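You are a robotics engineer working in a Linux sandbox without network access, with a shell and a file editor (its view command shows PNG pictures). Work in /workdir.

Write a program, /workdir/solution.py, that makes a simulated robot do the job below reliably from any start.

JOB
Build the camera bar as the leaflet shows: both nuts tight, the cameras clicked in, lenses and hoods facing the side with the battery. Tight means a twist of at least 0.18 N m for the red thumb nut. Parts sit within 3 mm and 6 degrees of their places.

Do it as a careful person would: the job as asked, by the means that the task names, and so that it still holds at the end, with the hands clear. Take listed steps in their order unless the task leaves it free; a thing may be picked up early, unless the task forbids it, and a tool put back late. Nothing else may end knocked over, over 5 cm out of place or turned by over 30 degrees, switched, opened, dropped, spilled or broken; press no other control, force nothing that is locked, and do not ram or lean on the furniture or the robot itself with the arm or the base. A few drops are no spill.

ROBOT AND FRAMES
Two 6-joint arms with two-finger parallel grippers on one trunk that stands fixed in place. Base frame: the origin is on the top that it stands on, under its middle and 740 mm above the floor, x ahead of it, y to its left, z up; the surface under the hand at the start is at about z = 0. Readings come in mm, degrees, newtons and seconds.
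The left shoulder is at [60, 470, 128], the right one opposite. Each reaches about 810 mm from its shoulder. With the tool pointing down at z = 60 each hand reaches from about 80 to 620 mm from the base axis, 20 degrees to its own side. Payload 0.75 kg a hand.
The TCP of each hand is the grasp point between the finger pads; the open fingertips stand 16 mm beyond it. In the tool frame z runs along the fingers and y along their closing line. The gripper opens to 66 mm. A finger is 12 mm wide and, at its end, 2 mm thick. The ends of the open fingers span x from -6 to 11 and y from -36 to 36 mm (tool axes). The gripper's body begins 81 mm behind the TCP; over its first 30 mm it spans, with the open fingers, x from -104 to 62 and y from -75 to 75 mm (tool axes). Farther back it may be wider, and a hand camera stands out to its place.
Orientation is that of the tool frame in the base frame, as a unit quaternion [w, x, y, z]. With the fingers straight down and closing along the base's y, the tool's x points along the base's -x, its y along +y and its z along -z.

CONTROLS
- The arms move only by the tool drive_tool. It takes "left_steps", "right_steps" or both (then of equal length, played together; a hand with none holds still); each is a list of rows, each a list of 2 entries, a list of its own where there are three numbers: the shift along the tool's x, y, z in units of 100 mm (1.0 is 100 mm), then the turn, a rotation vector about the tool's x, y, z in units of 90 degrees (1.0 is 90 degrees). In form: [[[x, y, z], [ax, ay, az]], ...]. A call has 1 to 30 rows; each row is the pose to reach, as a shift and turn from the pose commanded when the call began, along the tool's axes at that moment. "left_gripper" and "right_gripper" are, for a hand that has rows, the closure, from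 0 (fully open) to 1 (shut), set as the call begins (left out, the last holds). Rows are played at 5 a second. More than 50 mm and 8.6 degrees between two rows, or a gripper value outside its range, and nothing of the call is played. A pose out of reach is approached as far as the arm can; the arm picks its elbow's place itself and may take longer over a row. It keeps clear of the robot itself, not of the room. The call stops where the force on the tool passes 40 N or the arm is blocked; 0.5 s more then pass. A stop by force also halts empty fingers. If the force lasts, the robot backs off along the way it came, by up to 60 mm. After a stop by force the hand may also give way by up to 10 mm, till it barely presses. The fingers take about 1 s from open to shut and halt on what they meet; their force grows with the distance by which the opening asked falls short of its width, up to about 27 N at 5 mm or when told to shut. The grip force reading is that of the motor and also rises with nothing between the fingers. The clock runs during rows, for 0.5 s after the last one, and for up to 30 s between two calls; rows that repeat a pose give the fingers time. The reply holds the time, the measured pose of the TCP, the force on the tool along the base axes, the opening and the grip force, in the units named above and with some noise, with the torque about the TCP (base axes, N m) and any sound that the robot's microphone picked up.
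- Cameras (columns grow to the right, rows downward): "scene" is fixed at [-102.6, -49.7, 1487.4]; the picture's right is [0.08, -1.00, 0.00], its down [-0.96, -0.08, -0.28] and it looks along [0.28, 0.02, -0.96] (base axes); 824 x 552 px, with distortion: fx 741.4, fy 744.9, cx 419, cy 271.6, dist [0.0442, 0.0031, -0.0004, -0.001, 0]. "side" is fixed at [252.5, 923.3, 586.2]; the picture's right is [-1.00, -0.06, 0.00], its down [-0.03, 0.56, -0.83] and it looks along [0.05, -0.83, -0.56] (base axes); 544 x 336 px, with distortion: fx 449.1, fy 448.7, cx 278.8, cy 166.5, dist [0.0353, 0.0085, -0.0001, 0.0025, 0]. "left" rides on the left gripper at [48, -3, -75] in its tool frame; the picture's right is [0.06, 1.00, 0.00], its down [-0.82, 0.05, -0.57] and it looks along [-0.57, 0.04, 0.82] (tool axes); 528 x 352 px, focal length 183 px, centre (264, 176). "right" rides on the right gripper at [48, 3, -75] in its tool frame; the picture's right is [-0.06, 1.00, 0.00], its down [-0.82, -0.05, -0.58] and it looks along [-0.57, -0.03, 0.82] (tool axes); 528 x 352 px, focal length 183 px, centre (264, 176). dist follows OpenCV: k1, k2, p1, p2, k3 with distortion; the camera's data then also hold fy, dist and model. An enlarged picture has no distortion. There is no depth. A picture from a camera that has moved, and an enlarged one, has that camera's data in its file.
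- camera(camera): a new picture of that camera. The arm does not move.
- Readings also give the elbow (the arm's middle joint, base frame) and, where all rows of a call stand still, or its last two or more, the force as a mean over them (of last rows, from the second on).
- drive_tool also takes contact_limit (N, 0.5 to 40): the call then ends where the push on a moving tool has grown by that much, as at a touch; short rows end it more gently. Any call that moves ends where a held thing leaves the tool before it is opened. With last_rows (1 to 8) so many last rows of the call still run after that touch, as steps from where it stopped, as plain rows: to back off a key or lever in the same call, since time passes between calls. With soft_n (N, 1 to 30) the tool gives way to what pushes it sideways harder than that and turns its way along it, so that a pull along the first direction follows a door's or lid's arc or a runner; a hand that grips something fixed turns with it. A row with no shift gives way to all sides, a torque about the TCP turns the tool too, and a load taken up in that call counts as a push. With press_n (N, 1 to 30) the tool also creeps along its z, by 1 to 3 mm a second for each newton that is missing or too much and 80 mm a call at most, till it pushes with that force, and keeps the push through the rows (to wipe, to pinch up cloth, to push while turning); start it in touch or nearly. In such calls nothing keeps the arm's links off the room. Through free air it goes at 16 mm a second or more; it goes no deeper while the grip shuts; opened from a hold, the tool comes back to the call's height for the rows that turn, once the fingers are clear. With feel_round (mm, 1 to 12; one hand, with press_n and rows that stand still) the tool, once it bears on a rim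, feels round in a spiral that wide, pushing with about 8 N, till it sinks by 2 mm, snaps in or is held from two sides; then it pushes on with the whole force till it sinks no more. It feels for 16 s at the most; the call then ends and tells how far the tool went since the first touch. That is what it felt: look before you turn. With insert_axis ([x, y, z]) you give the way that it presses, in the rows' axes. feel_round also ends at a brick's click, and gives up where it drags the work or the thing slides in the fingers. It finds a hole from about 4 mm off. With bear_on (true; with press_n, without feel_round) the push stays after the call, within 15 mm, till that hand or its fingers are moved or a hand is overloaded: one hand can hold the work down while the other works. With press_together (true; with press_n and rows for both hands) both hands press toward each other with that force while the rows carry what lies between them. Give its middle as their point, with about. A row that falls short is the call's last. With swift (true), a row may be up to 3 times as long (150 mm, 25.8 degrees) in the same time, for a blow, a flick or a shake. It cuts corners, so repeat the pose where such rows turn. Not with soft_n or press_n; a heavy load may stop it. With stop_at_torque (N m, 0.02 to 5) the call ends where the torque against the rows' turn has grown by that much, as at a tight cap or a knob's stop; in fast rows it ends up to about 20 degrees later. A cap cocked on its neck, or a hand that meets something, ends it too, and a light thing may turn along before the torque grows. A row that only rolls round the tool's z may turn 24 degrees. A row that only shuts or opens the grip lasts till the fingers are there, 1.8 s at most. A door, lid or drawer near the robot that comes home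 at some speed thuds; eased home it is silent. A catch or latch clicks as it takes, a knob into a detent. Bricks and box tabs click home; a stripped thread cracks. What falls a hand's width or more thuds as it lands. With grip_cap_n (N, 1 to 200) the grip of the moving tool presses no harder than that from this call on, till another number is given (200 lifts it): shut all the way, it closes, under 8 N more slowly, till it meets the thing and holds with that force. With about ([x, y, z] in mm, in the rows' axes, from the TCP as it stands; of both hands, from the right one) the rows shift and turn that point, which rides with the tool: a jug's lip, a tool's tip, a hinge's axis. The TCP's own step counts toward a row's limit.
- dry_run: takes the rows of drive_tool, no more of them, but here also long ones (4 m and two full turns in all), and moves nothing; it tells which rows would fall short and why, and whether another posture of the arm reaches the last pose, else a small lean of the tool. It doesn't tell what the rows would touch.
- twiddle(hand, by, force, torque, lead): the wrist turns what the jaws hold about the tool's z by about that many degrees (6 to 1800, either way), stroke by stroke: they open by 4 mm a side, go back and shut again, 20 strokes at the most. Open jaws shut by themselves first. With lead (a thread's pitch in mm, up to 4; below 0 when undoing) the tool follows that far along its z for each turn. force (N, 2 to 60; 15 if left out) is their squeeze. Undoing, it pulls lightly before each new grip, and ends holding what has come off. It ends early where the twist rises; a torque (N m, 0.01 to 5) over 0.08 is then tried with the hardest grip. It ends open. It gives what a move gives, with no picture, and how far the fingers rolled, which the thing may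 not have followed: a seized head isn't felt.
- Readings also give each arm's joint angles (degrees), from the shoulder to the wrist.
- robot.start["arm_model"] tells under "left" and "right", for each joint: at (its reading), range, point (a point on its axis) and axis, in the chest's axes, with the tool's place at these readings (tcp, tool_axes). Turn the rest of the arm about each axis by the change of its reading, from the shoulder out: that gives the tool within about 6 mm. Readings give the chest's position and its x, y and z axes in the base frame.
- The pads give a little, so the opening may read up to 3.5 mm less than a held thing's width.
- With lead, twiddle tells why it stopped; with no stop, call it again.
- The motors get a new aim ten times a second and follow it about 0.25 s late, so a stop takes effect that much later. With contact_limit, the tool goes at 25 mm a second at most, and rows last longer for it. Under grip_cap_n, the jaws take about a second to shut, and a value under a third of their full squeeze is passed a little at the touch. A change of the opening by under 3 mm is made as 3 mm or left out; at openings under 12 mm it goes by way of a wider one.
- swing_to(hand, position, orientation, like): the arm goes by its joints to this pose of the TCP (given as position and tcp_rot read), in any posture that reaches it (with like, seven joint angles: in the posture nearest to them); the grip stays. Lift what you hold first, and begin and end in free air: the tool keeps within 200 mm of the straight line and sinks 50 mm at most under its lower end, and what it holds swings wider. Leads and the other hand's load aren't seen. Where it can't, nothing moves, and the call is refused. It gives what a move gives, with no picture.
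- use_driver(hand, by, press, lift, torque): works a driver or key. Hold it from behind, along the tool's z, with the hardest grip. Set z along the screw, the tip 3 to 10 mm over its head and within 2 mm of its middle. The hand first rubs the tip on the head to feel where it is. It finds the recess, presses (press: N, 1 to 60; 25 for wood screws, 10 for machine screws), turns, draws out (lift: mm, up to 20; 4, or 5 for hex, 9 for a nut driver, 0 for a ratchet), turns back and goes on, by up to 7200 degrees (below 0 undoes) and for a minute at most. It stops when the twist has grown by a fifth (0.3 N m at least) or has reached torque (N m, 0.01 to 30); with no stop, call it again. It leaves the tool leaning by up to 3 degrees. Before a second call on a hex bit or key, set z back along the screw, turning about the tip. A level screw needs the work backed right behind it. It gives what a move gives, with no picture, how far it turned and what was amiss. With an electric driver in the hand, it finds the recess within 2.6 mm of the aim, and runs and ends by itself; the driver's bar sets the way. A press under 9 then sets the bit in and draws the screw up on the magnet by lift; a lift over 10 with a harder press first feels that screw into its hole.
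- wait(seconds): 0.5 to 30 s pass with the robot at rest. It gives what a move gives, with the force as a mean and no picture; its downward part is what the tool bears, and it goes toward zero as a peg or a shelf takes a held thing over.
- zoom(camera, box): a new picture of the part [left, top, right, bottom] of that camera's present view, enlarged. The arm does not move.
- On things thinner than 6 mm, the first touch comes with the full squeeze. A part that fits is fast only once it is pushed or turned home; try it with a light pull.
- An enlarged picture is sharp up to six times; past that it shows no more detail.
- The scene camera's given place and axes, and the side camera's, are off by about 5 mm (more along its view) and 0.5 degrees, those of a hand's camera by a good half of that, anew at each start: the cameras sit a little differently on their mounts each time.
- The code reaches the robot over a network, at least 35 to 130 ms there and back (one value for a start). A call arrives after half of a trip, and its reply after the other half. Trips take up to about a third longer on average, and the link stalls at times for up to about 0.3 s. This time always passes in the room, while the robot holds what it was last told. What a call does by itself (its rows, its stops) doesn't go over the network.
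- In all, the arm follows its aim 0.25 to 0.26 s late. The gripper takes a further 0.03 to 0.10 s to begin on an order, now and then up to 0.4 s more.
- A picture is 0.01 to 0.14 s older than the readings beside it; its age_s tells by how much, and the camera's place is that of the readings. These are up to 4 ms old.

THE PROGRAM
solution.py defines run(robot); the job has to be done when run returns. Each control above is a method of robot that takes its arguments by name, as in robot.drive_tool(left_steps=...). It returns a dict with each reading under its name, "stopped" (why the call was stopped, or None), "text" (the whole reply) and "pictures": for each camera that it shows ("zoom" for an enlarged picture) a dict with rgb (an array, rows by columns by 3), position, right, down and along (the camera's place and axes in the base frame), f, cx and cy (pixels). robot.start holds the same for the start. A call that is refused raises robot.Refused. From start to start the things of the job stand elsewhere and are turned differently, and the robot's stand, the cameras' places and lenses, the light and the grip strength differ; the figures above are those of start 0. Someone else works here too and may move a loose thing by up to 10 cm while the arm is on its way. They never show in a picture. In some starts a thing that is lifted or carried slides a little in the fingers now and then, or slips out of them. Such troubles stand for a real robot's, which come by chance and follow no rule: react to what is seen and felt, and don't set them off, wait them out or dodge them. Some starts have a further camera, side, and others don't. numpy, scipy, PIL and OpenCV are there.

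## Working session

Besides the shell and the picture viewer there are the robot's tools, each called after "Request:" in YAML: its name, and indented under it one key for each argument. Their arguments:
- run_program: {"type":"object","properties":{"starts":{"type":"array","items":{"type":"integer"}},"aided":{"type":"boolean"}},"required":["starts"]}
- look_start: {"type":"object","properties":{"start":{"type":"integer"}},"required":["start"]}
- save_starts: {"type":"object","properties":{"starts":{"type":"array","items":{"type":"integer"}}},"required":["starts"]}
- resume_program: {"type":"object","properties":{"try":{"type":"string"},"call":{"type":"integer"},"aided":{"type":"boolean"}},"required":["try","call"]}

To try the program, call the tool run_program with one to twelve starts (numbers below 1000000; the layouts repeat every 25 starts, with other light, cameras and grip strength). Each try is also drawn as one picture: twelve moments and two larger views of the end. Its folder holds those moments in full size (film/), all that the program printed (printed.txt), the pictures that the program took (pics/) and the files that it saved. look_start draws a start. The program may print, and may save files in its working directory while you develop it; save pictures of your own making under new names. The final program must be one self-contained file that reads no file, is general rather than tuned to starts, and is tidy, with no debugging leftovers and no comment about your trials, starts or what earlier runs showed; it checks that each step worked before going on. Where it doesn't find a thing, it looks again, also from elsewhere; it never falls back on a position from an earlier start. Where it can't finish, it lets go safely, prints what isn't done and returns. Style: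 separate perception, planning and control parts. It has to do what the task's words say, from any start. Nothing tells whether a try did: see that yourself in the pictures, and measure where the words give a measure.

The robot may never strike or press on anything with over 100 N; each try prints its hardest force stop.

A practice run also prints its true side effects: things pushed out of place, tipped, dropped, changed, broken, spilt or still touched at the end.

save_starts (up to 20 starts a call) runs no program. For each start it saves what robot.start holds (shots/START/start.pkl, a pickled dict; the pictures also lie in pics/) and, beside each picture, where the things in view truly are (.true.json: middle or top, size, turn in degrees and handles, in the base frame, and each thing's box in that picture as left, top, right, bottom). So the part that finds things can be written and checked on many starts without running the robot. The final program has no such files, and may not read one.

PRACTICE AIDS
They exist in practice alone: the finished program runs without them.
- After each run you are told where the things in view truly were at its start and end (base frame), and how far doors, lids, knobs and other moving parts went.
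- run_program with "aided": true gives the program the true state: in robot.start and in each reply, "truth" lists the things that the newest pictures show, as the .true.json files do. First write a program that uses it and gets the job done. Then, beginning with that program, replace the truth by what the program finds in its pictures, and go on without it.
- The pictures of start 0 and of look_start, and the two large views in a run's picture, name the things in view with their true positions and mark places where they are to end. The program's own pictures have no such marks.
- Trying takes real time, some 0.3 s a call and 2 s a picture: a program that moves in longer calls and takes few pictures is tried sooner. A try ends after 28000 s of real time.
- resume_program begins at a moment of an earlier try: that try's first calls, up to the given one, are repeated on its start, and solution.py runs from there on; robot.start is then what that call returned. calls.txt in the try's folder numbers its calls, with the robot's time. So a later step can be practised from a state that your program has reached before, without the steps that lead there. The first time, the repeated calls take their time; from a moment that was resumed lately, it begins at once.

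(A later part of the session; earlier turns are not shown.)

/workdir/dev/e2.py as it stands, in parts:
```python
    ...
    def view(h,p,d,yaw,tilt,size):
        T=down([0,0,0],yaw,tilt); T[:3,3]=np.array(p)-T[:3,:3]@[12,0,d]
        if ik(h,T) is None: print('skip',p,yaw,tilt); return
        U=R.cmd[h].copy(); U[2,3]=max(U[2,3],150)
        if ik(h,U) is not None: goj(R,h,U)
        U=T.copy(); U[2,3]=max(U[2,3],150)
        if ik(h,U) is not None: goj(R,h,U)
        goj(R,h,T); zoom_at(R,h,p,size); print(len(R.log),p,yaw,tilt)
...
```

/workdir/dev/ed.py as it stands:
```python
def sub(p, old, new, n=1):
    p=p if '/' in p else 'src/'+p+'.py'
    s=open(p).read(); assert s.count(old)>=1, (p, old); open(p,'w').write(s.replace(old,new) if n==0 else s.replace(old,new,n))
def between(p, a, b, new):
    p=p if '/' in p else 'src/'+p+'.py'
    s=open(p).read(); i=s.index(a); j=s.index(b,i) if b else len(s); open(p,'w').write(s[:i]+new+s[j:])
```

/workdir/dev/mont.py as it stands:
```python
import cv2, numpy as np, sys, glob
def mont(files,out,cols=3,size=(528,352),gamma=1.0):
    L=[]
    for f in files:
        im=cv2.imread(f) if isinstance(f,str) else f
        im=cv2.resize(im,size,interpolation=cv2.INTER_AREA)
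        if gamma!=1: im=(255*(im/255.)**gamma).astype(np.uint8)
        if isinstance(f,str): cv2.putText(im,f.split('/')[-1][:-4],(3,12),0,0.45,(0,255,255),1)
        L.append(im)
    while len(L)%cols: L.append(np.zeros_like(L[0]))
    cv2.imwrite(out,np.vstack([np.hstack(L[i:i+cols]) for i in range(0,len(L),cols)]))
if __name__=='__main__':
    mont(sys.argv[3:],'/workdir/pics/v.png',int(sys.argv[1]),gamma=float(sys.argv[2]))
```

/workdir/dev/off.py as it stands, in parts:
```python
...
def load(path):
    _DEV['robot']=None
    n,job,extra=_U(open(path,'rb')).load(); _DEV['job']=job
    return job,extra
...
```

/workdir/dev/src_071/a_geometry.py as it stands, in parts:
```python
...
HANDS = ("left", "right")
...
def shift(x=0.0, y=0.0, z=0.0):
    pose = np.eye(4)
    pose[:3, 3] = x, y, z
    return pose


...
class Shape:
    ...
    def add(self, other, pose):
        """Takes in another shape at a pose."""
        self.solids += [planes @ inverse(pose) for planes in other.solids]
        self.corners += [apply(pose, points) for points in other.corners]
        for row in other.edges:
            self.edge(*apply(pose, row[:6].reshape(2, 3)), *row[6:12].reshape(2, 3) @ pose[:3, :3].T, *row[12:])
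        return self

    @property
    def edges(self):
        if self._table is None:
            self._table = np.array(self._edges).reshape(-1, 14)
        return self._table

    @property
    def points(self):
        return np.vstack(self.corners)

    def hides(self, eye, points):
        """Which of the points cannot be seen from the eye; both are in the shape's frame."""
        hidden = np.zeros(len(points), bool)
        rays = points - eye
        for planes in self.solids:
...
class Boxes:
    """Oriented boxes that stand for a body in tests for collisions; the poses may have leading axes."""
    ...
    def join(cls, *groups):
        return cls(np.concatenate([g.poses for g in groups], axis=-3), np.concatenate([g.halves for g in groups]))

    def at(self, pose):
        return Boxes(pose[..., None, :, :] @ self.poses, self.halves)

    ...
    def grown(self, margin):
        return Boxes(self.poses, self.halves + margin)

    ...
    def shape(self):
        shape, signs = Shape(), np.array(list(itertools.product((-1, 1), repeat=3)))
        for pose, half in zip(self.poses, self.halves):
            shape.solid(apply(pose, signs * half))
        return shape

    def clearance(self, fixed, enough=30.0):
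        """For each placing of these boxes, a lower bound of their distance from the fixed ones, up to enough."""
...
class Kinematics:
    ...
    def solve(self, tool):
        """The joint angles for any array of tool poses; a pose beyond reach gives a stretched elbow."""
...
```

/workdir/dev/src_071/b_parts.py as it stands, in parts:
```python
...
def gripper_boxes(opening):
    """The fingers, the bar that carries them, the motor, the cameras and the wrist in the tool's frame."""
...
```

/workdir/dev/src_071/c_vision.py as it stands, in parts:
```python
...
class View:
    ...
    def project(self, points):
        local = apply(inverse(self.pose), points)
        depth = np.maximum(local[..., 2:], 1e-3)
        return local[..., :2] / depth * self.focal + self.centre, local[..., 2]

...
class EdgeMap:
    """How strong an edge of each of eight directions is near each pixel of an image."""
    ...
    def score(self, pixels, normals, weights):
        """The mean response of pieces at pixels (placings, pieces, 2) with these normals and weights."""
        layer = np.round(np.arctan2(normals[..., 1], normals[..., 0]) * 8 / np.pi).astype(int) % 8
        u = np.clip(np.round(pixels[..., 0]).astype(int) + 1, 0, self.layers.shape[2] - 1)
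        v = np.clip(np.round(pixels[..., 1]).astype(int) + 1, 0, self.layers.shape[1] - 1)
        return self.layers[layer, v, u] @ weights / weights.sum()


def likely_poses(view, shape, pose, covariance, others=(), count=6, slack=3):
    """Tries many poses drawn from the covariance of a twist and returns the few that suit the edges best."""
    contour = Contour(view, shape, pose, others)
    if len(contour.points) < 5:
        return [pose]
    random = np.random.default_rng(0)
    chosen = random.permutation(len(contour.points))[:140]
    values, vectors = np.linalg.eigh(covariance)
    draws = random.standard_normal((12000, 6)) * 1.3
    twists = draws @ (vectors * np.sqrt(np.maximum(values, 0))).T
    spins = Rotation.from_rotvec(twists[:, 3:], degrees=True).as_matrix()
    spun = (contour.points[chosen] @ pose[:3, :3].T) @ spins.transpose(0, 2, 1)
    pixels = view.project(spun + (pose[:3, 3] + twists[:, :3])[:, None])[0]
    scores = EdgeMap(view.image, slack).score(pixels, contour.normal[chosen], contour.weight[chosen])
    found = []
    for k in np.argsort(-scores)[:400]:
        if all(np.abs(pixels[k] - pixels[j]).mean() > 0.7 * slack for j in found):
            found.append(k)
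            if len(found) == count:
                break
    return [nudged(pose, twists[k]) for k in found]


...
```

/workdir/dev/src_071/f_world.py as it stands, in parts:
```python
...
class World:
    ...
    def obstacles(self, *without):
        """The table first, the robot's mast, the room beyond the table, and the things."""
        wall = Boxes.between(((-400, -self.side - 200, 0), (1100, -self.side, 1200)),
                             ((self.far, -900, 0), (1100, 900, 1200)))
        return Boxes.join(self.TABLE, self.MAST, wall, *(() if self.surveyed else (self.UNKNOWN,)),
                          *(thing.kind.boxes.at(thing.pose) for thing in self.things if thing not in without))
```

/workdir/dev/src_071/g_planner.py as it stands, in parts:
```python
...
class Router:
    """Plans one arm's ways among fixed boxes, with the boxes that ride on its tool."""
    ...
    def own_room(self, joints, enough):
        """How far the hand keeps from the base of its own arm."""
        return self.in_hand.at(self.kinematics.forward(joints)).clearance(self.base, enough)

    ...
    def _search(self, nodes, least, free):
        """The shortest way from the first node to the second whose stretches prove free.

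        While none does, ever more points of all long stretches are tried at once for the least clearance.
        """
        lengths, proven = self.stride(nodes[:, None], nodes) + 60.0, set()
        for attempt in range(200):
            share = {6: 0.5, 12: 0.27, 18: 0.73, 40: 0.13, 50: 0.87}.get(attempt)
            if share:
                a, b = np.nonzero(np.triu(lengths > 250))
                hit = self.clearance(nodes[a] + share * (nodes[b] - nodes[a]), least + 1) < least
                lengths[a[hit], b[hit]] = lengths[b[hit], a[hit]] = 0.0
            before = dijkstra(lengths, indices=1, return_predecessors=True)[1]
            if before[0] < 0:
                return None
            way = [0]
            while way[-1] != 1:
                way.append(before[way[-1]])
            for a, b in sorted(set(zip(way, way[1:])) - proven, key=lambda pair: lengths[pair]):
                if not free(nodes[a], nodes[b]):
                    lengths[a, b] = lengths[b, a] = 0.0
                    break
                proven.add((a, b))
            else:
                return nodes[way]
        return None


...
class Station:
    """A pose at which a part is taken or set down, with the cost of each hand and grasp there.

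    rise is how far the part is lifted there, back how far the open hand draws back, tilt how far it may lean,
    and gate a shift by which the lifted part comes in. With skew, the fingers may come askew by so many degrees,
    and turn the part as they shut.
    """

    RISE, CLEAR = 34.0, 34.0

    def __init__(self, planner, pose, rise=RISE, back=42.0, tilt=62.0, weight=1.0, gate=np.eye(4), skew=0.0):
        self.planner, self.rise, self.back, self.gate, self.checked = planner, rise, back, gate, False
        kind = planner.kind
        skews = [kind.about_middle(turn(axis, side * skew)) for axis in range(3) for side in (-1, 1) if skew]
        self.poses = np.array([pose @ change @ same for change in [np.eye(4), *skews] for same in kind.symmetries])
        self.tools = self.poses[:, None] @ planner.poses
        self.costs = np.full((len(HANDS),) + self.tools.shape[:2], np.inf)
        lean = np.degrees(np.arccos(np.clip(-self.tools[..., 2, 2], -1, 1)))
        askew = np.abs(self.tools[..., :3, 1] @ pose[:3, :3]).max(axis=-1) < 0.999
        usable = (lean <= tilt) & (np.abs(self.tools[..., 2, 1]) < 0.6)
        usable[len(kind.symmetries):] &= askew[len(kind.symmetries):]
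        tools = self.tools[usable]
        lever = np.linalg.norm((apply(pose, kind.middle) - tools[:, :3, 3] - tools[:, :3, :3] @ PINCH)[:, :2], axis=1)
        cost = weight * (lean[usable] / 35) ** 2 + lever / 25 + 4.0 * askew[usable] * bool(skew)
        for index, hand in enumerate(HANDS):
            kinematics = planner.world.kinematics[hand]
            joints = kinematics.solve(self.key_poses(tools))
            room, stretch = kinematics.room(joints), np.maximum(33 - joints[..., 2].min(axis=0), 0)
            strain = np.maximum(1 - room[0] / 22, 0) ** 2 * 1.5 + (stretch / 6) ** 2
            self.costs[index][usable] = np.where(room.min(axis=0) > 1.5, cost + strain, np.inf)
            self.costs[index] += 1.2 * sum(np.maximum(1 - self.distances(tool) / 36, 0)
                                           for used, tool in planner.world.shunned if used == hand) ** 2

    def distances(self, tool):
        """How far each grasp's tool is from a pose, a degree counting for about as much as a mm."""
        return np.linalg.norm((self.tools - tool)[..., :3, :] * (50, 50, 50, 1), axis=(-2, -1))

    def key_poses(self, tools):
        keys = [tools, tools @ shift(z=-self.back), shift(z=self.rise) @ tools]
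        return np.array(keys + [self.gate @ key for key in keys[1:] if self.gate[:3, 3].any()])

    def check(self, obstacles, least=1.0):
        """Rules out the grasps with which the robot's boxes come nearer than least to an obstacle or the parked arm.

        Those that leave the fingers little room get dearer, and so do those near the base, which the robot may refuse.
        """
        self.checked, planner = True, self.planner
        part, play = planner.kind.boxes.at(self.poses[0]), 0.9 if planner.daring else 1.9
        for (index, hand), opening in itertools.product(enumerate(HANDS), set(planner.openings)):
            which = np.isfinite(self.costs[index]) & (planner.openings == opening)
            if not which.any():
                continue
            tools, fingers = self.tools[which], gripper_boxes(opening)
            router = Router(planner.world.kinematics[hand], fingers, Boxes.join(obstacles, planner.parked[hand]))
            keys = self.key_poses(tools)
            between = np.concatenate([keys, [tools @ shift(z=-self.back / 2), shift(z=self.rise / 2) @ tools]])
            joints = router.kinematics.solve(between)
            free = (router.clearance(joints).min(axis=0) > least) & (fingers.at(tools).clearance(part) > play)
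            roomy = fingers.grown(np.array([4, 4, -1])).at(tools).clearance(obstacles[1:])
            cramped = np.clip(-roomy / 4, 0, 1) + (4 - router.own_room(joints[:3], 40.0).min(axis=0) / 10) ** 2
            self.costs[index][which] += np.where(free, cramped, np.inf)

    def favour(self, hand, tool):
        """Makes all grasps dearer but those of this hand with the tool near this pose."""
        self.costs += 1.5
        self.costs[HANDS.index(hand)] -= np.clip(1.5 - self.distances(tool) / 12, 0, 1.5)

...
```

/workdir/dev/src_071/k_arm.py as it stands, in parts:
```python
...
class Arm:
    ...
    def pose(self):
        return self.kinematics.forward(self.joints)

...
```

```bash
cd /workdir && export OMP_NUM_THREADS=1 && python3 - <<'EOF'
exec(open('dev/ed.py').read())
sub('g_planner','''        self.tools = self.poses[:, None] @ planner.poses
        self.costs = np.full((len(HANDS),) + self.tools.shape[:2], np.inf)
        lean = np.degrees(np.arccos(np.clip(-self.tools[..., 2, 2], -1, 1)))
        askew = np.abs(self.tools[..., :3, 1] @ pose[:3, :3]).max(axis=-1) < 0.999
        usable = (lean <= tilt) & (np.abs(self.tools[..., 2, 1]) < 0.6)
        usable[len(kind.symmetries):] &= askew[len(kind.symmetries):]
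        tools = self.tools[usable]
''','''        tools = self.tools
        self.costs = np.full((len(HANDS),) + tools.shape[:2], np.inf, np.float32)
        lean = np.degrees(np.arccos(np.clip(-tools[..., 2, 2], -1, 1)))
        askew = np.abs(tools[..., :3, 1] @ pose[:3, :3]).max(axis=-1) < 0.999
        usable = (lean <= tilt) & (np.abs(tools[..., 2, 1]) < 0.6)
        usable[len(kind.symmetries):] &= askew[len(kind.symmetries):]
        tools = tools[usable]
''')
sub('g_planner','''    def distances(self, tool):
''','''    @property
    def tools(self):
        """The tool's pose for each of the part's poses and each grasp."""
        return self.poses[:, None] @ self.planner.poses

    def distances(self, tool):
''')
between('g_planner','''    def check(self, obstacles, least=1.0):''','''    def favour(self''','''    def check(self, obstacles, least=1.0):
        """Rules out the grasps with which the robot comes nearer than least to an obstacle or the parked arm."""
        self.checked, planner, tools = True, self.planner, self.tools
        for (index, hand), opening in itertools.product(enumerate(HANDS), set(planner.openings)):
            fixed = Boxes.join(obstacles, planner.parked[hand])
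            router = Router(planner.world.kinematics[hand], gripper_boxes(opening), fixed)
            chosen = np.argwhere(np.isfinite(self.costs[index]) & (planner.openings == opening))
            for first in range(0, len(chosen), self.BATCH):
                batch = tuple(chosen[first:first + self.BATCH].T)
                self.costs[index][batch] += self.hindrances(router, tools[batch], obstacles, least)

    def hindrances(self, router, tools, obstacles, least):
        """What it costs to leave the fingers little room, or to come near the base, which the robot may refuse."""
        part, play = self.planner.kind.boxes.at(self.poses[0]), 0.9 if self.planner.daring else 1.9
        halfway = [tools @ shift(z=-self.back / 2), shift(z=self.rise / 2) @ tools]
        joints, fingers = router.kinematics.solve(np.concatenate([self.key_poses(tools), halfway])), router.in_hand
        free = (router.clearance(joints).min(axis=0) > least) & (fingers.at(tools).clearance(part) > play)
        roomy = fingers.grown(np.array([4, 4, -1])).at(tools).clearance(obstacles[1:])
        cramped = np.clip(-roomy / 4, 0, 1) + (4 - router.own_room(joints[:3], 40.0).min(axis=0) / 10) ** 2
        return np.where(free, cramped, np.inf)

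''')
sub('g_planner','''    RISE, CLEAR = 34.0, 34.0
''','''    RISE, CLEAR, BATCH = 34.0, 34.0, 400
''')
EOF
timeout 550 python3 dev/mem1.py runs/059_start407/state/109.pkl
```

```text
base (90, 91)
loaded (99, 99)
rail [449. 336.  15.] 0 448 left cost 3.5 relay tilt 0/0 end [210 20 0] w 36 peak MB 14 rss (108, 114) 1.3s
rail [449. 336.  15.] 1 1372 left cost 3.5 relay tilt 0/0 end [210 20 0] w 36 peak MB 17 rss (102, 118) 2.5s
rail [449. 336.  15.] 2 1372 left cost 3.5 relay tilt 0/0 end [210 20 0] w 36 peak MB 20 rss (102, 122) 3.9s
hood [ 263. -255.   17.] 0 224 right cost 3.6 relay tilt 0/0 end [390 -380 4] w 58.8 peak MB 3 rss (105, 122) 0.8s
hood [ 263. -255.   17.] 1 1006 right cost 3.6 relay tilt 0/0 end [390 -380 4] w 58.8 peak MB 12 rss (113, 122) 1.5s
hood [ 263. -255.   17.] 2 1006 right cost 3.6 relay tilt 0/0 end [390 -380 4] w 58.8 peak MB 17 rss (114, 122) 2.1s
hood [ 367. -295.   17.] 0 224 right cost 3.6 relay tilt 0/0 end [130 -140 0] w 58.8 peak MB 2 rss (114, 122) 0.7s
hood [ 367. -295.   17.] 1 1006 right cost 3.6 relay tilt 0/0 end [130 -140 0] w 58.8 peak MB 9 rss (114, 122) 1.5s
hood [ 367. -295.   17.] 2 1006 right cost 3.6 relay tilt 0/0 end [130 -140 0] w 58.8 peak MB 17 rss (110, 122) 2.1s
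hood [ 671. -271.   13.] 0 224 right cost 5.6 relay tilt 30/30 end [390 -380 4] w 58.8 peak MB 3 rss (110, 122) 0.6s
hood [ 671. -271.   13.] 1 1006 right cost 5.6 relay tilt 30/30 end [390 -380 4] w 58.8 peak MB 12 rss (113, 122) 1.1s
hood [ 671. -271.   13.] 2 1006 right cost 5.6 relay tilt 30/30 end [390 -380 4] w 58.8 peak MB 17 rss (114, 122) 1.3s
battery [136.  43.  32.] 0 784 left cost 10.1 relay tilt 0/0 end [170 0 0] w 28 peak MB 13 rss (114, 122) 1.4s
battery [136.  43.  32.] 1 2688 left cost 10.1 relay tilt 0/0 end [170 0 0] w 28 peak MB 24 rss (105, 127) 2.9s
battery [136.  43.  32.] 2 2688 left cost 10.1 relay tilt 0/0 end [170 0 0] w 28 peak MB 24 rss (106, 129) 4.1s
recorder [281. 256.  18.] 0 672 left cost 3.7 relay tilt 0/0 end [110 180 0] w 50 peak MB 17 rss (122, 129) 1.3s
recorder [281. 256.  18.] 1 2900 left cost 3.7 relay tilt 0/0 end [110 180 0] w 50 peak MB 24 rss (106, 129) 3.9s
recorder [281. 256.  18.] 2 2900 left cost 3.7 relay tilt 0/0 end [110 180 0] w 50 peak MB 25 rss (106, 130) 6.0s
nut [443. 114.   8.] 0 336 left cost 3.0 relay tilt 0/0 end [210 0 0] w 25.5 peak MB 20 rss (122, 130) 4.2s
nut [443. 114.   8.] 1 908 left cost 3.0 relay tilt 0/0 end [210 0 0] w 25.5 peak MB 23 rss (106, 130) 9.3s
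nut [443. 114.   8.] 2 908 left cost 3.0 relay tilt 0/0 end [210 0 0] w 25.5 peak MB 23 rss (106, 130) 9.2s
nut [345. 317.  12.] 0 336 left cost 3.0 relay tilt 0/0 end [210 0 0] w 25.5 peak MB 21 rss (123, 130) 5.0s
nut [345. 317.  12.] 1 908 left cost 3.0 relay tilt 0/0 end [210 0 0] w 25.5 peak MB 24 rss (106, 130) 10.8s
nut [345. 317.  12.] 2 908 left cost 3.0 relay tilt 0/0 end [210 0 0] w 25.5 peak MB 24 rss (106, 130) 11.1s
cradle [  58. -251.   10.] 0 784 right cost 3.1 relay tilt 4/4 end [130 -140 0] w 34.8 peak MB 14 rss (118, 130) 1.2s
cradle [  58. -251.   10.] 1 2272 right cost 3.1 relay tilt 4/4 end [130 -140 0] w 34.8 peak MB 21 rss (106, 130) 2.3s
cradle [  58. -251.   10.] 2 2272 right cost 3.1 relay tilt 4/4 end [130 -140 0] w 34.8 peak MB 23 rss (106, 130) 4.8s
cradle [ 553. -298.   10.] 0 784 right cost 3.0 relay tilt 0/0 end [130 -140 0] w 34.8 peak MB 14 rss (118, 130) 1.3s
cradle [ 553. -298.   10.] 1 2272 right cost 3.0 relay tilt 0/0 end [130 -140 0] w 34.8 peak MB 21 rss (106, 130) 2.7s
cradle [ 553. -298.   10.] 2 2272 right cost 3.0 relay tilt 0/0 end [130 -140 0] w 34.8 peak MB 22 rss (106, 130) 4.5s
cradle [ 296. -357.   14.] 0 784 right cost 3.0 relay tilt 0/0 end [390 -380 4] w 34.8 peak MB 11 rss (115, 130) 1.2s
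cradle [ 296. -357.   14.] 1 2272 right cost 3.0 relay tilt 0/0 end [390 -380 4] w 34.8 peak MB 21 rss (106, 130) 2.6s
cradle [ 296. -357.   14.] 2 2272 right cost 3.0 relay tilt 0/0 end [390 -380 4] w 34.8 peak MB 21 rss (106, 130) 5.3s
camera [ 393. -527.   14.] 0 672 None peak MB 3 rss (107, 130) 0.1s
camera [ 393. -527.   14.] 1 2352 right cost 12.6 relay tilt 5/4 end [174 -53 14] w 62 peak MB 124 rss (166, 251) 8.1s
camera [ 393. -527.   14.] 2 2352 right cost 12.6 relay tilt 5/4 end [174 -53 14] w 62 peak MB 124 rss (123, 264) 8.8s
camera [454.  18.  14.] 0 672 right cost 10.4 relay tilt 14/14 end [174 -53 14] w 52 peak MB 11 rss (126, 264) 2.3s
camera [454.  18.  14.] 1 2352 right cost 10.4 relay tilt 14/14 end [174 -53 14] w 52 peak MB 124 rss (123, 264) 8.3s
camera [454.  18.  14.] 2 2352 right cost 10.4 relay tilt 14/14 end [174 -53 14] w 52 peak MB 124 rss (123, 265) 8.9s
camera [ 485. -464.   31.] 0 672 right cost 3.0 relay tilt 0/0 end [130 -140 0] w 52 peak MB 11 rss (127, 265) 1.9s
camera [ 485. -464.   31.] 1 2352 right cost 3.0 relay tilt 0/0 end [130 -140 0] w 52 peak MB 40 rss (160, 265) 2.9s
camera [ 485. -464.   31.] 2 2352 right cost 3.0 relay tilt 0/0 end [130 -140 0] w 52 peak MB 40 rss (160, 265) 3.2s
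upright [371. 432.  67.] 0 224 left cost 3.0 relay tilt 0/0 end [210 0 0] w 20 peak MB 10 rss (160, 265) 0.6s
upright [371. 432.  67.] 1 672 left cost 3.0 relay tilt 0/0 end [210 0 0] w 20 peak MB 17 rss (160, 265) 1.4s
upright [371. 432.  67.] 2 672 left cost 3.0 relay tilt 0/0 end [210 0 0] w 20 peak MB 18 rss (160, 265) 2.9s
upright [375. 367.  67.] 0 224 left cost 3.0 relay tilt 0/0 end [210 0 0] w 20 peak MB 10 rss (160, 265) 0.7s
upright [375. 367.  67.] 1 672 left cost 3.0 relay tilt 0/0 end [210 0 0] w 20 peak MB 17 rss (160, 265) 1.6s
upright [375. 367.  67.] 2 672 left cost 3.0 relay tilt 0/0 end [210 0 0] w 20 peak MB 18 rss (160, 265) 3.1s
```

```bash
cd /workdir && ls runs/068_start911/pics | head -130 | tr '\n' ' '; ls runs/068_start911/pics | wc -l; ls runs/071_start443/pics | wc -l; ls runs/071_start443/pics/*.png | xargs -n1 basename | tr '\n' ' ' | cut -c1-3000
```

```text
000_left.json 000_left.png 000_right.json 000_right.png 000_scene.json 000_scene.png 000_side.json 000_side.png 007_zoom.json 007_zoom.png 008_zoom.json 008_zoom.png 009_zoom.json 009_zoom.png 010_zoom.json 010_zoom.png 011_zoom.json 011_zoom.png 012_zoom.json 012_zoom.png 013_zoom.json 013_zoom.png 014_zoom.json 014_zoom.png 015_zoom.json 015_zoom.png 016_zoom.json 016_zoom.png 020_left.json 020_left.png 021_zoom.json 021_zoom.png 025_left.json 025_left.png 026_zoom.json 026_zoom.png 031_left.json 031_left.png 032_zoom.json 032_zoom.png 036_left.json 036_left.png 037_zoom.json 037_zoom.png 041_left.json 041_left.png 042_zoom.json 042_zoom.png 046_left.json 046_left.png 047_zoom.json 047_zoom.png 053_left.json 053_left.png 054_zoom.json 054_zoom.png 059_left.json 059_left.png 060_zoom.json 060_zoom.png 064_left.json 064_left.png 065_zoom.json 065_zoom.png 072_right.json 072_right.png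 073_zoom.json 073_zoom.png 077_right.json 077_right.png 078_zoom.json 078_zoom.png 083_right.json 083_right.png 084_zoom.json 084_zoom.png 088_right.json 088_right.png 089_zoom.json 089_zoom.png 094_right.json 094_right.png 095_zoom.json 095_zoom.png 099_right.json 099_right.png 1002_right.json 1002_right.png 1003_zoom.json 1003_zoom.png 1006_right.json 1006_right.png 1007_zoom.json 1007_zoom.png 100_zoom.json 100_zoom.png 1010_right.json 1010_right.png 1011_zoom.json 1011_zoom.png 1014_right.json 1014_right.png 1015_zoom.json 1015_zoom.png 1018_right.json 1018_right.png 1019_zoom.json 1019_zoom.png 1024_zoom.json 1024_zoom.png 1025_zoom.json 1025_zoom.png 1026_zoom.json 1026_zoom.png 1027_zoom.json 1027_zoom.png 1028_zoom.json 1028_zoom.png 1029_zoom.json 1029_zoom.png 1030_zoom.json 1030_zoom.png 1031_zoom.json 1031_zoom.png 1032_zoom.json 1032_zoom.png 1035_right.json 1035_right.png 1036_zoom.json 1036_zoom.png 942
824
000_left.png 000_right.png 000_scene.png 000_side.png 007_zoom.png 008_zoom.png 009_zoom.png 010_zoom.png 011_zoom.png 012_zoom.png 013_zoom.png 014_zoom.png 015_zoom.png 016_zoom.png 017_zoom.png 018_zoom.png 019_zoom.png 023_left.png 024_zoom.png 028_left.png 029_zoom.png 033_left.png 034_zoom.png 039_left.png 040_zoom.png 045_left.png 046_zoom.png 051_left.png 052_zoom.png 057_left.png 058_zoom.png 062_left.png 063_zoom.png 066_left.png 067_zoom.png 076_right.png 077_zoom.png 080_right.png 081_zoom.png 085_right.png 086_zoom.png 091_right.png 092_zoom.png 097_right.png 098_zoom.png 1001_left.png 1007_right.png 1012_right.png 1013_zoom.png 1018_zoom.png 1019_zoom.png 1020_zoom.png 1021_zoom.png 1022_zoom.png 1023_zoom.png 1024_zoom.png 1025_zoom.png 1026_zoom.png 1027_zoom.png 1028_zoom.png 1029_zoom.png 1032_right.png 1035_right.png 103_right.png 1040_left.png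 1043_left.png 1048_right.png 104_zoom.png 1051_right.png 1054_right.png 1061_left.png 1064_left.png 1069_right.png 1075_left.png 1081_right.png 1086_left.png 1091_right.png 1094_right.png 1099_left.png 109_right.png 1103_left.png 1106_left.png 110_zoom.png 113_right.png 114_zoom.png 118_right.png 119_zoom.png 124_zoom.png 125_zoom.png 126_zoom.png 127_zoom.png 128_zoom.png 129_zoom.png 130_zoom.png 131_zoom.png 132_zoom.png 133_zoom.png 134_zoom.png 135_zoom.png 136_zoom.png 140_right.png 141_zoom.png 144_right.png 145_zoom.png 153_right.png 154_zoom.png 157_right.png 158_zoom.png 164_right.png 165_zoom.png 169_right.png 170_zoom.png 173_right.png 174_zoom.png 187_right.png 188_zoom.png 192_right.png 193_zoom.png 199_right.png 200_zoom.png 207_left.png 208_zoom.png 210_left.png 211_zoom.png 216_left.png 217_zoom.png 221_left.png 222_zoom.png 229_left.png 230_zoom.png 233_left.png 234_zoom.png 238_left.png 239_zoom.png 241_left.png 242_zoom.png 253_zoom.png 254_zoom.png 255_zoom.png 256_zoom.png 257_zoom.png 258_zoom.png 259_zoom.png 260_zoom.png 261_zoom.png 262_zoom.png 263_zoom.png 264_zoom.png 267_left.png 268_zoom.png 270_left.png 271_zoom.png 278_left.png 279_zoom.png 283_left.png 284_zoom.png 295_left.png 296_zoom.png 299_left.png 300_zoom.png 303_left.png 304_zoom.png 306_left.png 307_zoom.png 314_left.png 315_zoom.png 318_left.png 319_zoom.png 320_zoom.png 330_left.png 331_zoom.png 332_zoom.png 335_left.png 336_zoom.png 337_zoom.png 340_left.png 341_zoom.png 343_left.png 344_zoom.png 349_left.png 350_zoom.png 353_left.png 354_zoom.png 356_left.png 357_zoom.png 373_left.png 374_zoom.png 380_right.png 381_zoom.png 461_left.png 462_zoom.png 464_left.png 465_zoom.png 470_left.png 471_zoom.png 475_left.png 476_zoom.png 478_left.png 479_zoom.png 481_left.png 482_zoom.png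 496_left.png 497_zoom.png 502_zoom.png 503_zoom.png 504_zoom.png 505_zoom.png 506_zoom.png 507_zoom.png 508_zoom.png 509_zoom.png 510_zoom.png 511_zoom.png 512_zoom.png 513_zoom.png 517_right.png 520_right.png 525_left.png 528_left.png 534_right.png 537_right.png 538_zoom.png 544_zoom.png 545_zoom.png 546_zoom.png 547_
```

```bash
cd /workdir && export OMP_NUM_THREADS=1 && python3 - <<'EOF'
exec(open('dev/ed.py').read())
between('dev/mem2.py','tiles=[]\n','print(len(tiles))',"tiles=[pic(run+'/pics/%03d_zoom.png'%k) for k in range(7,16)]\n")
EOF
timeout 550 python3 dev/mem2.py runs/068_start911
```

```text
9
tiles now/peak MB [11, 12] rss (114, 113) 0.2s
joined (1421, 2036, 3) now/peak MB [44, 110] rss (168, 243) 0.4s
view now/peak MB [44, 110] rss (168, 243) 0.0s
dump now/peak MB [44, 86] rss (168, 243) 0.0s
survey now/peak MB [55, 89] rss (170, 243) 0.1s
leaflet now/peak MB [55, 108] rss (170, 243) 0.4s
foot now/peak MB [55, 96] rss (190, 243) 3.8s
tray now/peak MB [55, 96] rss (190, 243) 2.0s
rail now/peak MB [55, 96] rss (190, 243) 1.1s
hood now/peak MB [55, 133] rss (174, 246) 1.5s
battery now/peak MB [55, 133] rss (174, 246) 1.1s
recorder now/peak MB [55, 133] rss (174, 246) 1.0s
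nut now/peak MB [55, 133] rss (174, 246) 0.7s
cradle now/peak MB [55, 133] rss (174, 246) 1.3s
camera now/peak MB [55, 133] rss (174, 246) 3.0s
upright now/peak MB [55, 133] rss (174, 246) 0.8s
survey now/peak MB [55, 100] rss (179, 246) 0.1s
leaflet now/peak MB [55, 108] rss (179, 246) 0.4s
foot now/peak MB [55, 237] rss (180, 359) 8.8s
tray now/peak MB [55, 237] rss (180, 359) 5.0s
rail now/peak MB [55, 203] rss (180, 359) 9.0s
hood now/peak MB [55, 149] rss (226, 359) 31.1s
battery now/peak MB [55, 133] rss (228, 359) 10.2s
recorder now/peak MB [55, 133] rss (225, 359) 7.4s
nut now/peak MB [55, 133] rss (213, 359) 7.5s
cradle now/peak MB [55, 170] rss (232, 359) 15.6s
camera now/peak MB [55, 133] rss (222, 359) 11.8s
upright now/peak MB [55, 133] rss (180, 359) 7.3s
review now/peak MB [55, 249] rss (193, 360) 1.5s
```

```bash
cd /workdir && export OMP_NUM_THREADS=1 && python3 - <<'EOF'
exec(open('dev/ed.py').read())
between('c_vision','''    spins = Rotation.from_rotvec(twists[:, 3:], degrees=True).as_matrix()''','''    found = []
    for k in np.argsort(-scores)[:400]:''','''    edges, points = EdgeMap(view.image, slack), contour.points[chosen] @ pose[:3, :3].T

    def pixels_of(batch):
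        spins = Rotation.from_rotvec(batch[:, 3:], degrees=True).as_matrix()
        return view.project(points @ spins.transpose(0, 2, 1) + (pose[:3, 3] + batch[:, :3])[:, None])[0]

    scores = [edges.score(pixels_of(batch), contour.normal[chosen], contour.weight[chosen])
              for batch in np.split(twists, 30)]
    twists = twists[np.argsort(-np.concatenate(scores))[:400]]
''')
sub('c_vision','''    found = []
    for k in np.argsort(-scores)[:400]:''','''    found, pixels = [], pixels_of(twists)
    for k in range(len(twists)):''')
sub('g_planner','''                a, b = np.nonzero(np.triu(lengths > 250))
                hit = self.clearance(nodes[a] + share * (nodes[b] - nodes[a]), least + 1) < least
''','''                a, b = np.nonzero(np.triu(lengths > 250))
                batches = np.array_split(nodes[a] + share * (nodes[b] - nodes[a]), 6)
                hit = np.concatenate([self.clearance(batch, least + 1) < least for batch in batches])
''')
EOF
timeout 550 python3 dev/mem2.py runs/068_start911 | tail -14
```

```text
upright now/peak MB [55, 133] rss (174, 246) 0.9s
survey now/peak MB [55, 100] rss (180, 246) 0.1s
leaflet now/peak MB [55, 85] rss (196, 246) 0.4s
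foot now/peak MB [55, 96] rss (200, 246) 8.5s
tray now/peak MB [55, 96] rss (206, 246) 4.3s
rail now/peak MB [55, 96] rss (206, 246) 8.8s
hood now/peak MB [55, 133] rss (183, 248) 37.5s
battery now/peak MB [55, 133] rss (187, 248) 10.8s
recorder now/peak MB [55, 133] rss (186, 248) 8.5s
nut now/peak MB [55, 133] rss (182, 248) 10.2s
cradle now/peak MB [55, 133] rss (182, 248) 16.6s
camera now/peak MB [55, 133] rss (183, 248) 12.3s
upright now/peak MB [55, 133] rss (188, 248) 7.9s
review now/peak MB [55, 127] rss (192, 248) 1.6s
```

```bash
cd /workdir && sed -n 450,540p runs/071_start443/calls.txt | tr '\n' ';' ; python3 dev/mont.py 3 0.8 runs/071_start443/pics/{478_left,479_zoom,481_left,482_zoom,496_left,497_zoom,517_right,520_right,525_left}.png
```

```text
450 823.7 s drive_tool;451 823.7 s camera;452 823.8 s zoom;453 825.6 s swing_to;454 828.2 s drive_tool;455 829.0 s swing_to;456 835.0 s drive_tool;457 835.0 s zoom;458 835.1 s zoom;459 835.1 s zoom;460 835.2 s zoom;461 835.3 s zoom;462 835.3 s zoom;463 835.4 s zoom;464 835.5 s zoom;465 835.5 s zoom;466 835.6 s zoom;467 835.6 s zoom;468 835.7 s zoom;469 841.5 s swing_to;470 846.7 s drive_tool;471 846.7 s camera;472 849.6 s swing_to;473 853.0 s drive_tool;474 853.0 s camera;475 856.3 s swing_to;476 862.3 s drive_tool;477 863.1 s swing_to;478 868.5 s drive_tool;479 868.5 s camera;480 872.2 s swing_to;481 875.4 s drive_tool;482 875.4 s camera;483 879.0 s swing_to;484 885.3 s drive_tool;485 886.2 s swing_to;486 891.7 s drive_tool;487 891.8 s camera;488 894.8 s swing_to;489 898.7 s drive_tool;490 898.8 s camera;491 898.8 s zoom;492 902.4 s swing_to;493 905.0 s drive_tool;494 905.8 s swing_to;495 912.3 s drive_tool;496 913.1 s drive_tool;497 913.1 s zoom;498 913.2 s zoom;499 913.2 s zoom;500 913.3 s zoom;501 913.4 s zoom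;502 913.4 s zoom;503 913.5 s zoom;504 913.5 s zoom;505 913.6 s zoom;506 913.6 s zoom;507 913.7 s zoom;508 913.8 s zoom;509 919.0 s swing_to;510 924.2 s drive_tool;511 924.2 s camera;512 926.9 s swing_to;513 930.3 s drive_tool;514 930.3 s camera;515 933.7 s swing_to;516 939.6 s drive_tool;517 940.5 s swing_to;518 945.4 s drive_tool;519 945.5 s camera;520 948.5 s swing_to;521 950.6 s drive_tool;522 950.7 s camera;523 967.2 s swing_to;524 972.5 s drive_tool;525 973.3 s swing_to;526 979.1 s drive_tool;527 979.1 s camera;528 979.2 s zoom;529 982.9 s swing_to;530 985.3 s drive_tool;531 986.1 s swing_to;532 991.8 s drive_tool;533 991.9 s zoom;534 991.9 s zoom;535 992.0 s zoom;536 992.1 s zoom;537 992.1 s zoom;538 992.2 s zoom;539 992.2 s zoom;540 992.3 s zoom;
```

View /workdir/pics/v.png

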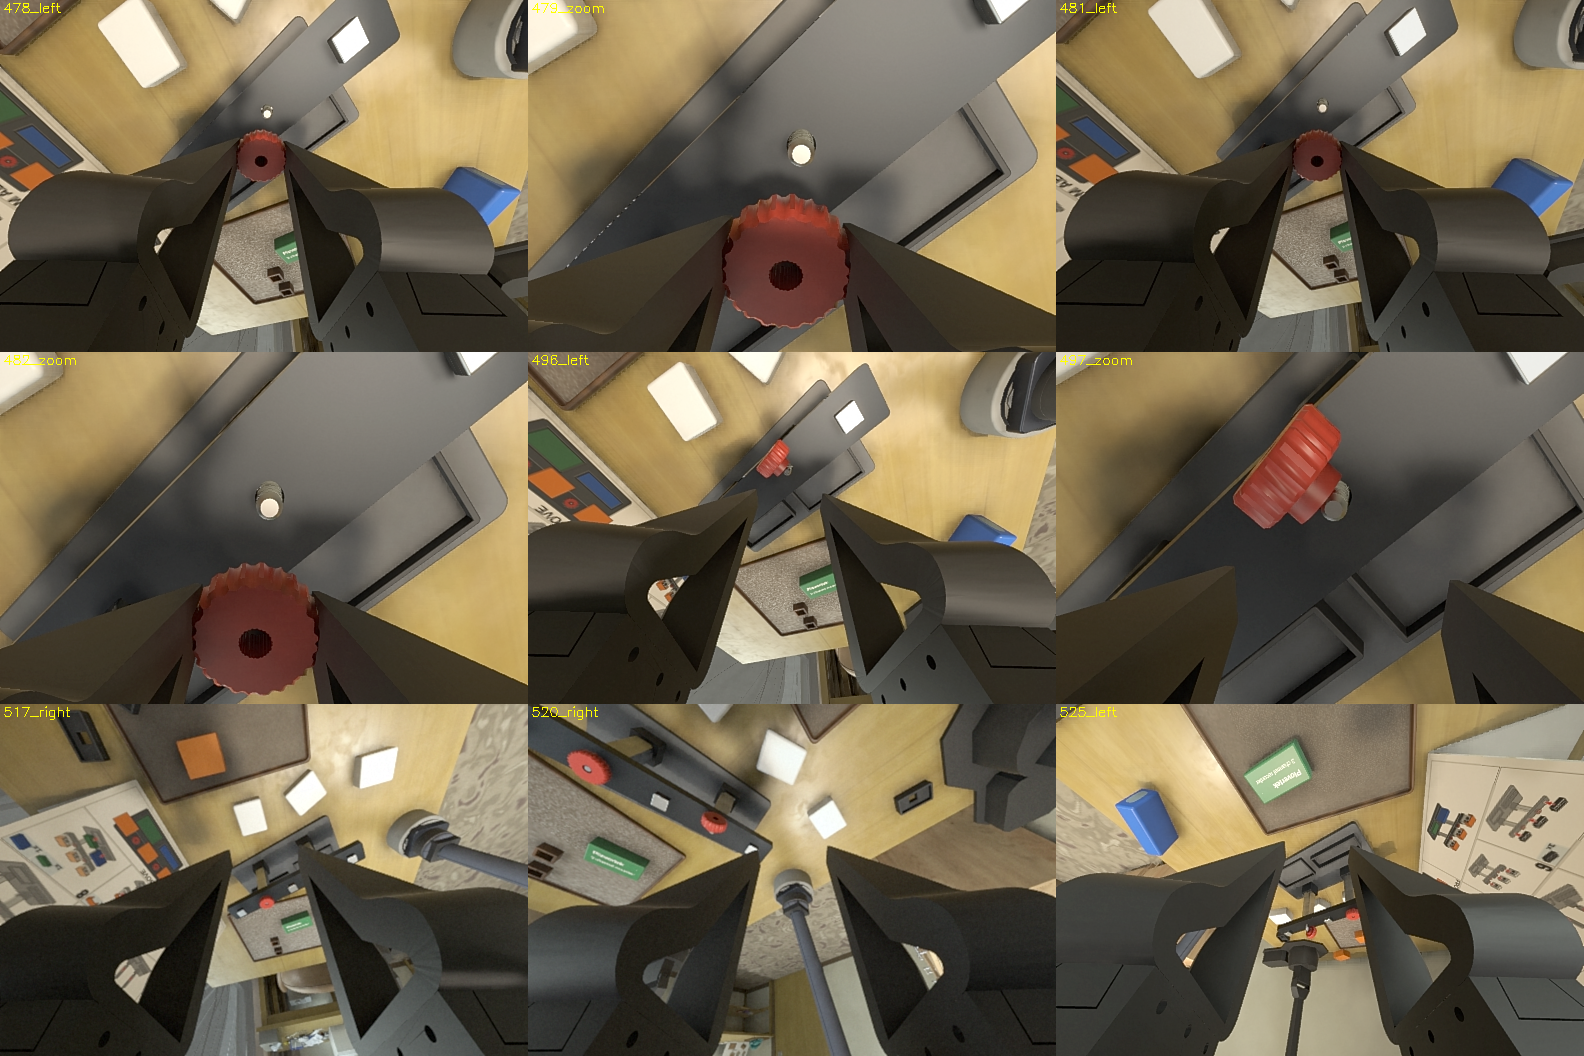

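```bash
cd /workdir && python3 - <<'EOF'
import glob,os,json
fs=sorted(glob.glob('runs/071_start434/pics/*.png'),key=lambda p:int(os.path.basename(p).split('_')[0]))
out=[]
for f in fs:
    d=json.load(open(f[:-4]+'.json')); n=os.path.basename(f)[:-4]
    if 'zoom' in n and d['position'][2]<1000: out.append('%s(%d,%d,%d)'%(n.split('_')[0],*d['position']))
    elif 'zoom' in n and (not out or not out[-1].startswith('S')): out.append('S'+n.split('_')[0])
print(' '.join(out))
EOF
```

```text
S007 025(297,135,363) 029(238,148,304) 036(220,196,311) 041(184,42,360) 046(290,-6,359) 052(-35,173,406) 058(94,297,395) 063(-134,147,232) 069(353,444,316) 077(361,-168,282) 082(185,-79,293) 087(238,-366,361) 093(409,-218,285) 098(-27,-213,337) 103(138,-174,525) 109(195,69,292) 114(200,-17,294) 119(380,-23,310) S122 174(522,-240,183) 178(526,-232,145) 187(527,-225,131) 192(361,-295,141) 198(368,-293,161) 203(209,-317,168) 207(209,-320,153) 213(208,-326,149) 217(58,-141,134) 224(65,-142,141) 228(254,-479,185) 231(237,-491,148) 237(218,-503,149) 241(256,-313,145) 247(273,-335,141) 254(330,398,247) 257(333,395,204) 262(335,396,197) 267(348,29,208) 274(349,30,172) 278(348,29,222) 283(333,462,247) 286(334,460,204) 291(334,461,197) 295(240,14,213) 300(235,17,173) 305(235,15,220) 309(404,361,181) 312(405,362,138) 317(406,363,126) 322(201,2,237) 323(201,2,237) 331(201,3,205) 332(201,3,205) 336(201,4,243) 337(201,4,243) 342(278,527,176) 345(267,514,132) 350(279,515,129) 354(277,-18,243) 357(287,-6,244) 369(274,-18,259) 373(312,-26,246) 461(283,222,182) 464(282,221,139) 469(284,221,133) 474(181,54,240) 477(182,35,239) 491(181,53,259) 495(191,-43,245) 586(293,-218,189) 589(293,-228,148) 595(293,-240,144) 599(380,34,246) 614(380,35,248) 621(378,36,231) 625(368,35,263) 630(282,-348,180) 633(281,-349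,139) 639(279,-348,130) 643(214,12,232) 651(213,10,214) 655(213,11,244) 660(194,-406,187) S665 687(279,-433,215) S692 715(294,-380,198) S720 735(296,-379,199) S740 756(294,-380,199) 760(174,-487,210) S765 788(256,-427,214) S794 809(287,-465,191) S814 837(264,-427,212) S842 857(282,-471,194) S862 884(266,-424,213) S890 905(287,-469,192) S910 932(264,-426,214)
```

```bash
cd /workdir && python3 dev/mont.py 3 0.8 runs/071_start434/pics/{173_right,187_zoom,191_right,197_right,202_right,206_right,212_right,227_right,240_right,246_right,585_right,629_right}.png
```

```text
[ WARN:0@0.056] global loadsave.cpp:275 findDecoder imread_('runs/071_start434/pics/206_right.png'): can't open/read file: check file path/integrity
Traceback (most recent call last):
  File "/workdir/dev/mont.py", line 13, in <module>
    mont(sys.argv[3:],'/workdir/pics/v.png',int(sys.argv[1]),gamma=float(sys.argv[2]))
    ~~~~^^^^^^^^^^^^^^^^^^^^^^^^^^^^^^^^^^^^^^^^^^^^^^^^^^^^^^^^^^^^^^^^^^^^^^^^^^^^^^
  File "/workdir/dev/mont.py", line 6, in mont
    im=cv2.resize(im,size,interpolation=cv2.INTER_AREA)
cv2.error: OpenCV(4.12.0) /io/opencv/modules/imgproc/src/resize.cpp:4208: error: (-215:Assertion failed) !ssize.empty() in function 'resize'
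```

View /workdir/pics/v.png

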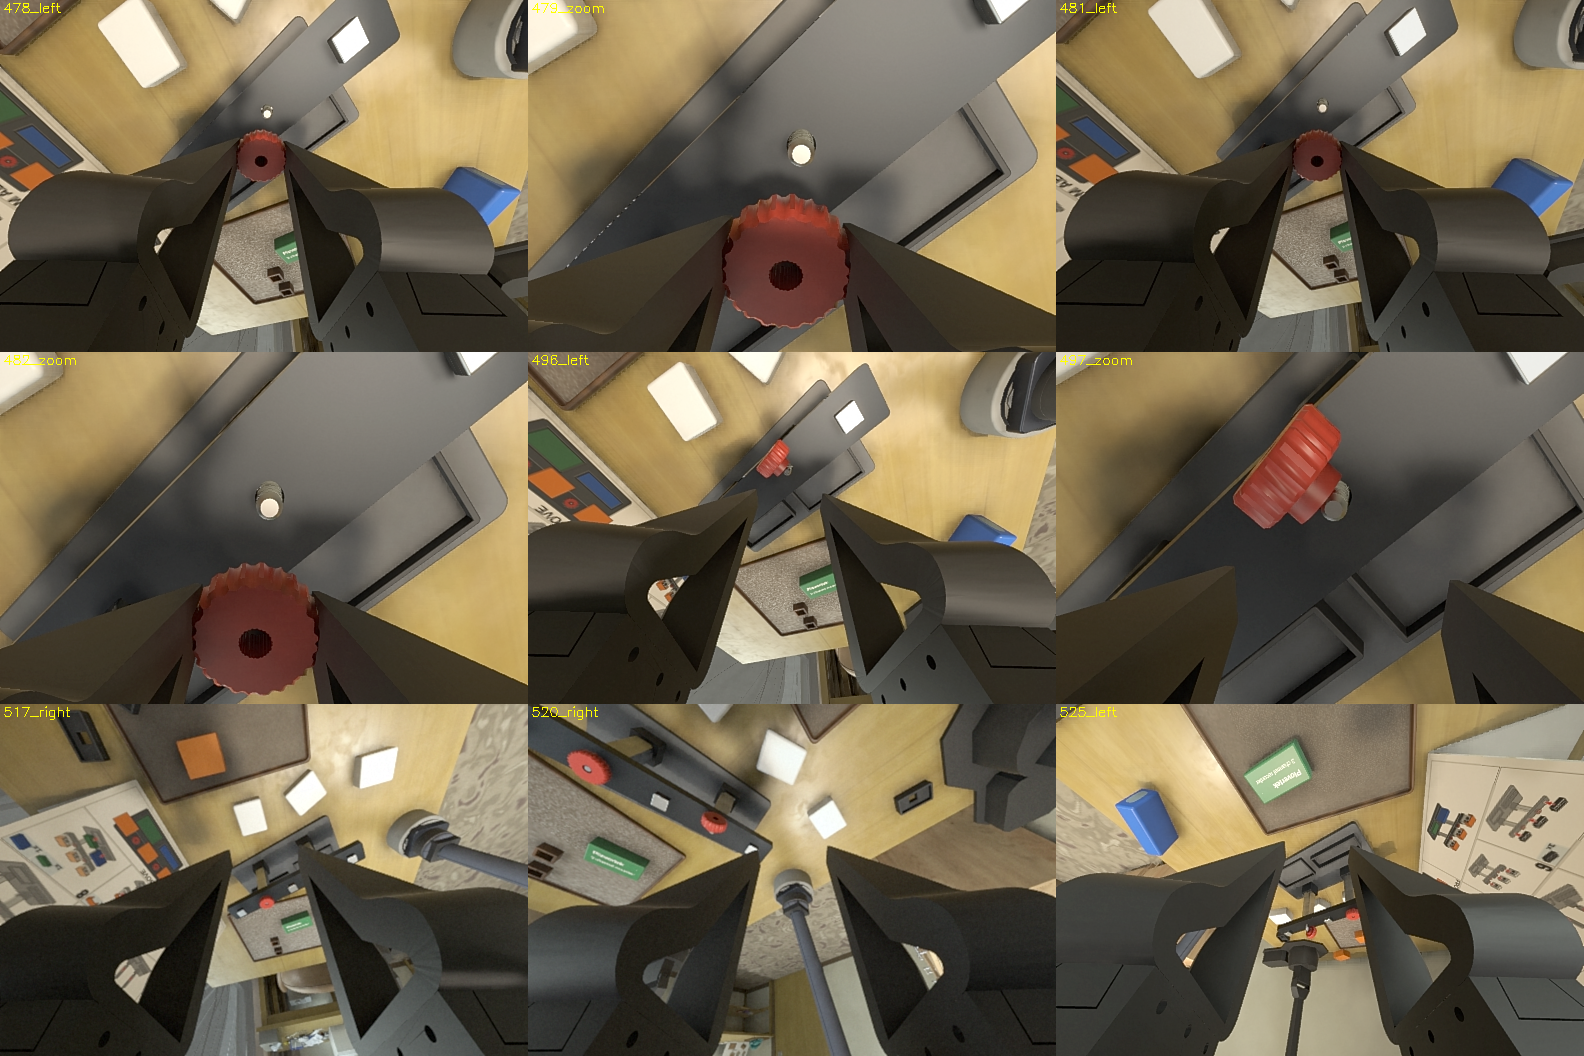

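```bash
cd /workdir && python3 dev/mont.py 3 0.8 $(for n in 000_scene 173_right 187_zoom 191_right 197_right 202_right 240_right 246_right 585_right 629_right 659_right 714_right; do ls runs/071_start434/pics/$n.png; done 2>/dev/null)
```

```text
(no output)
```

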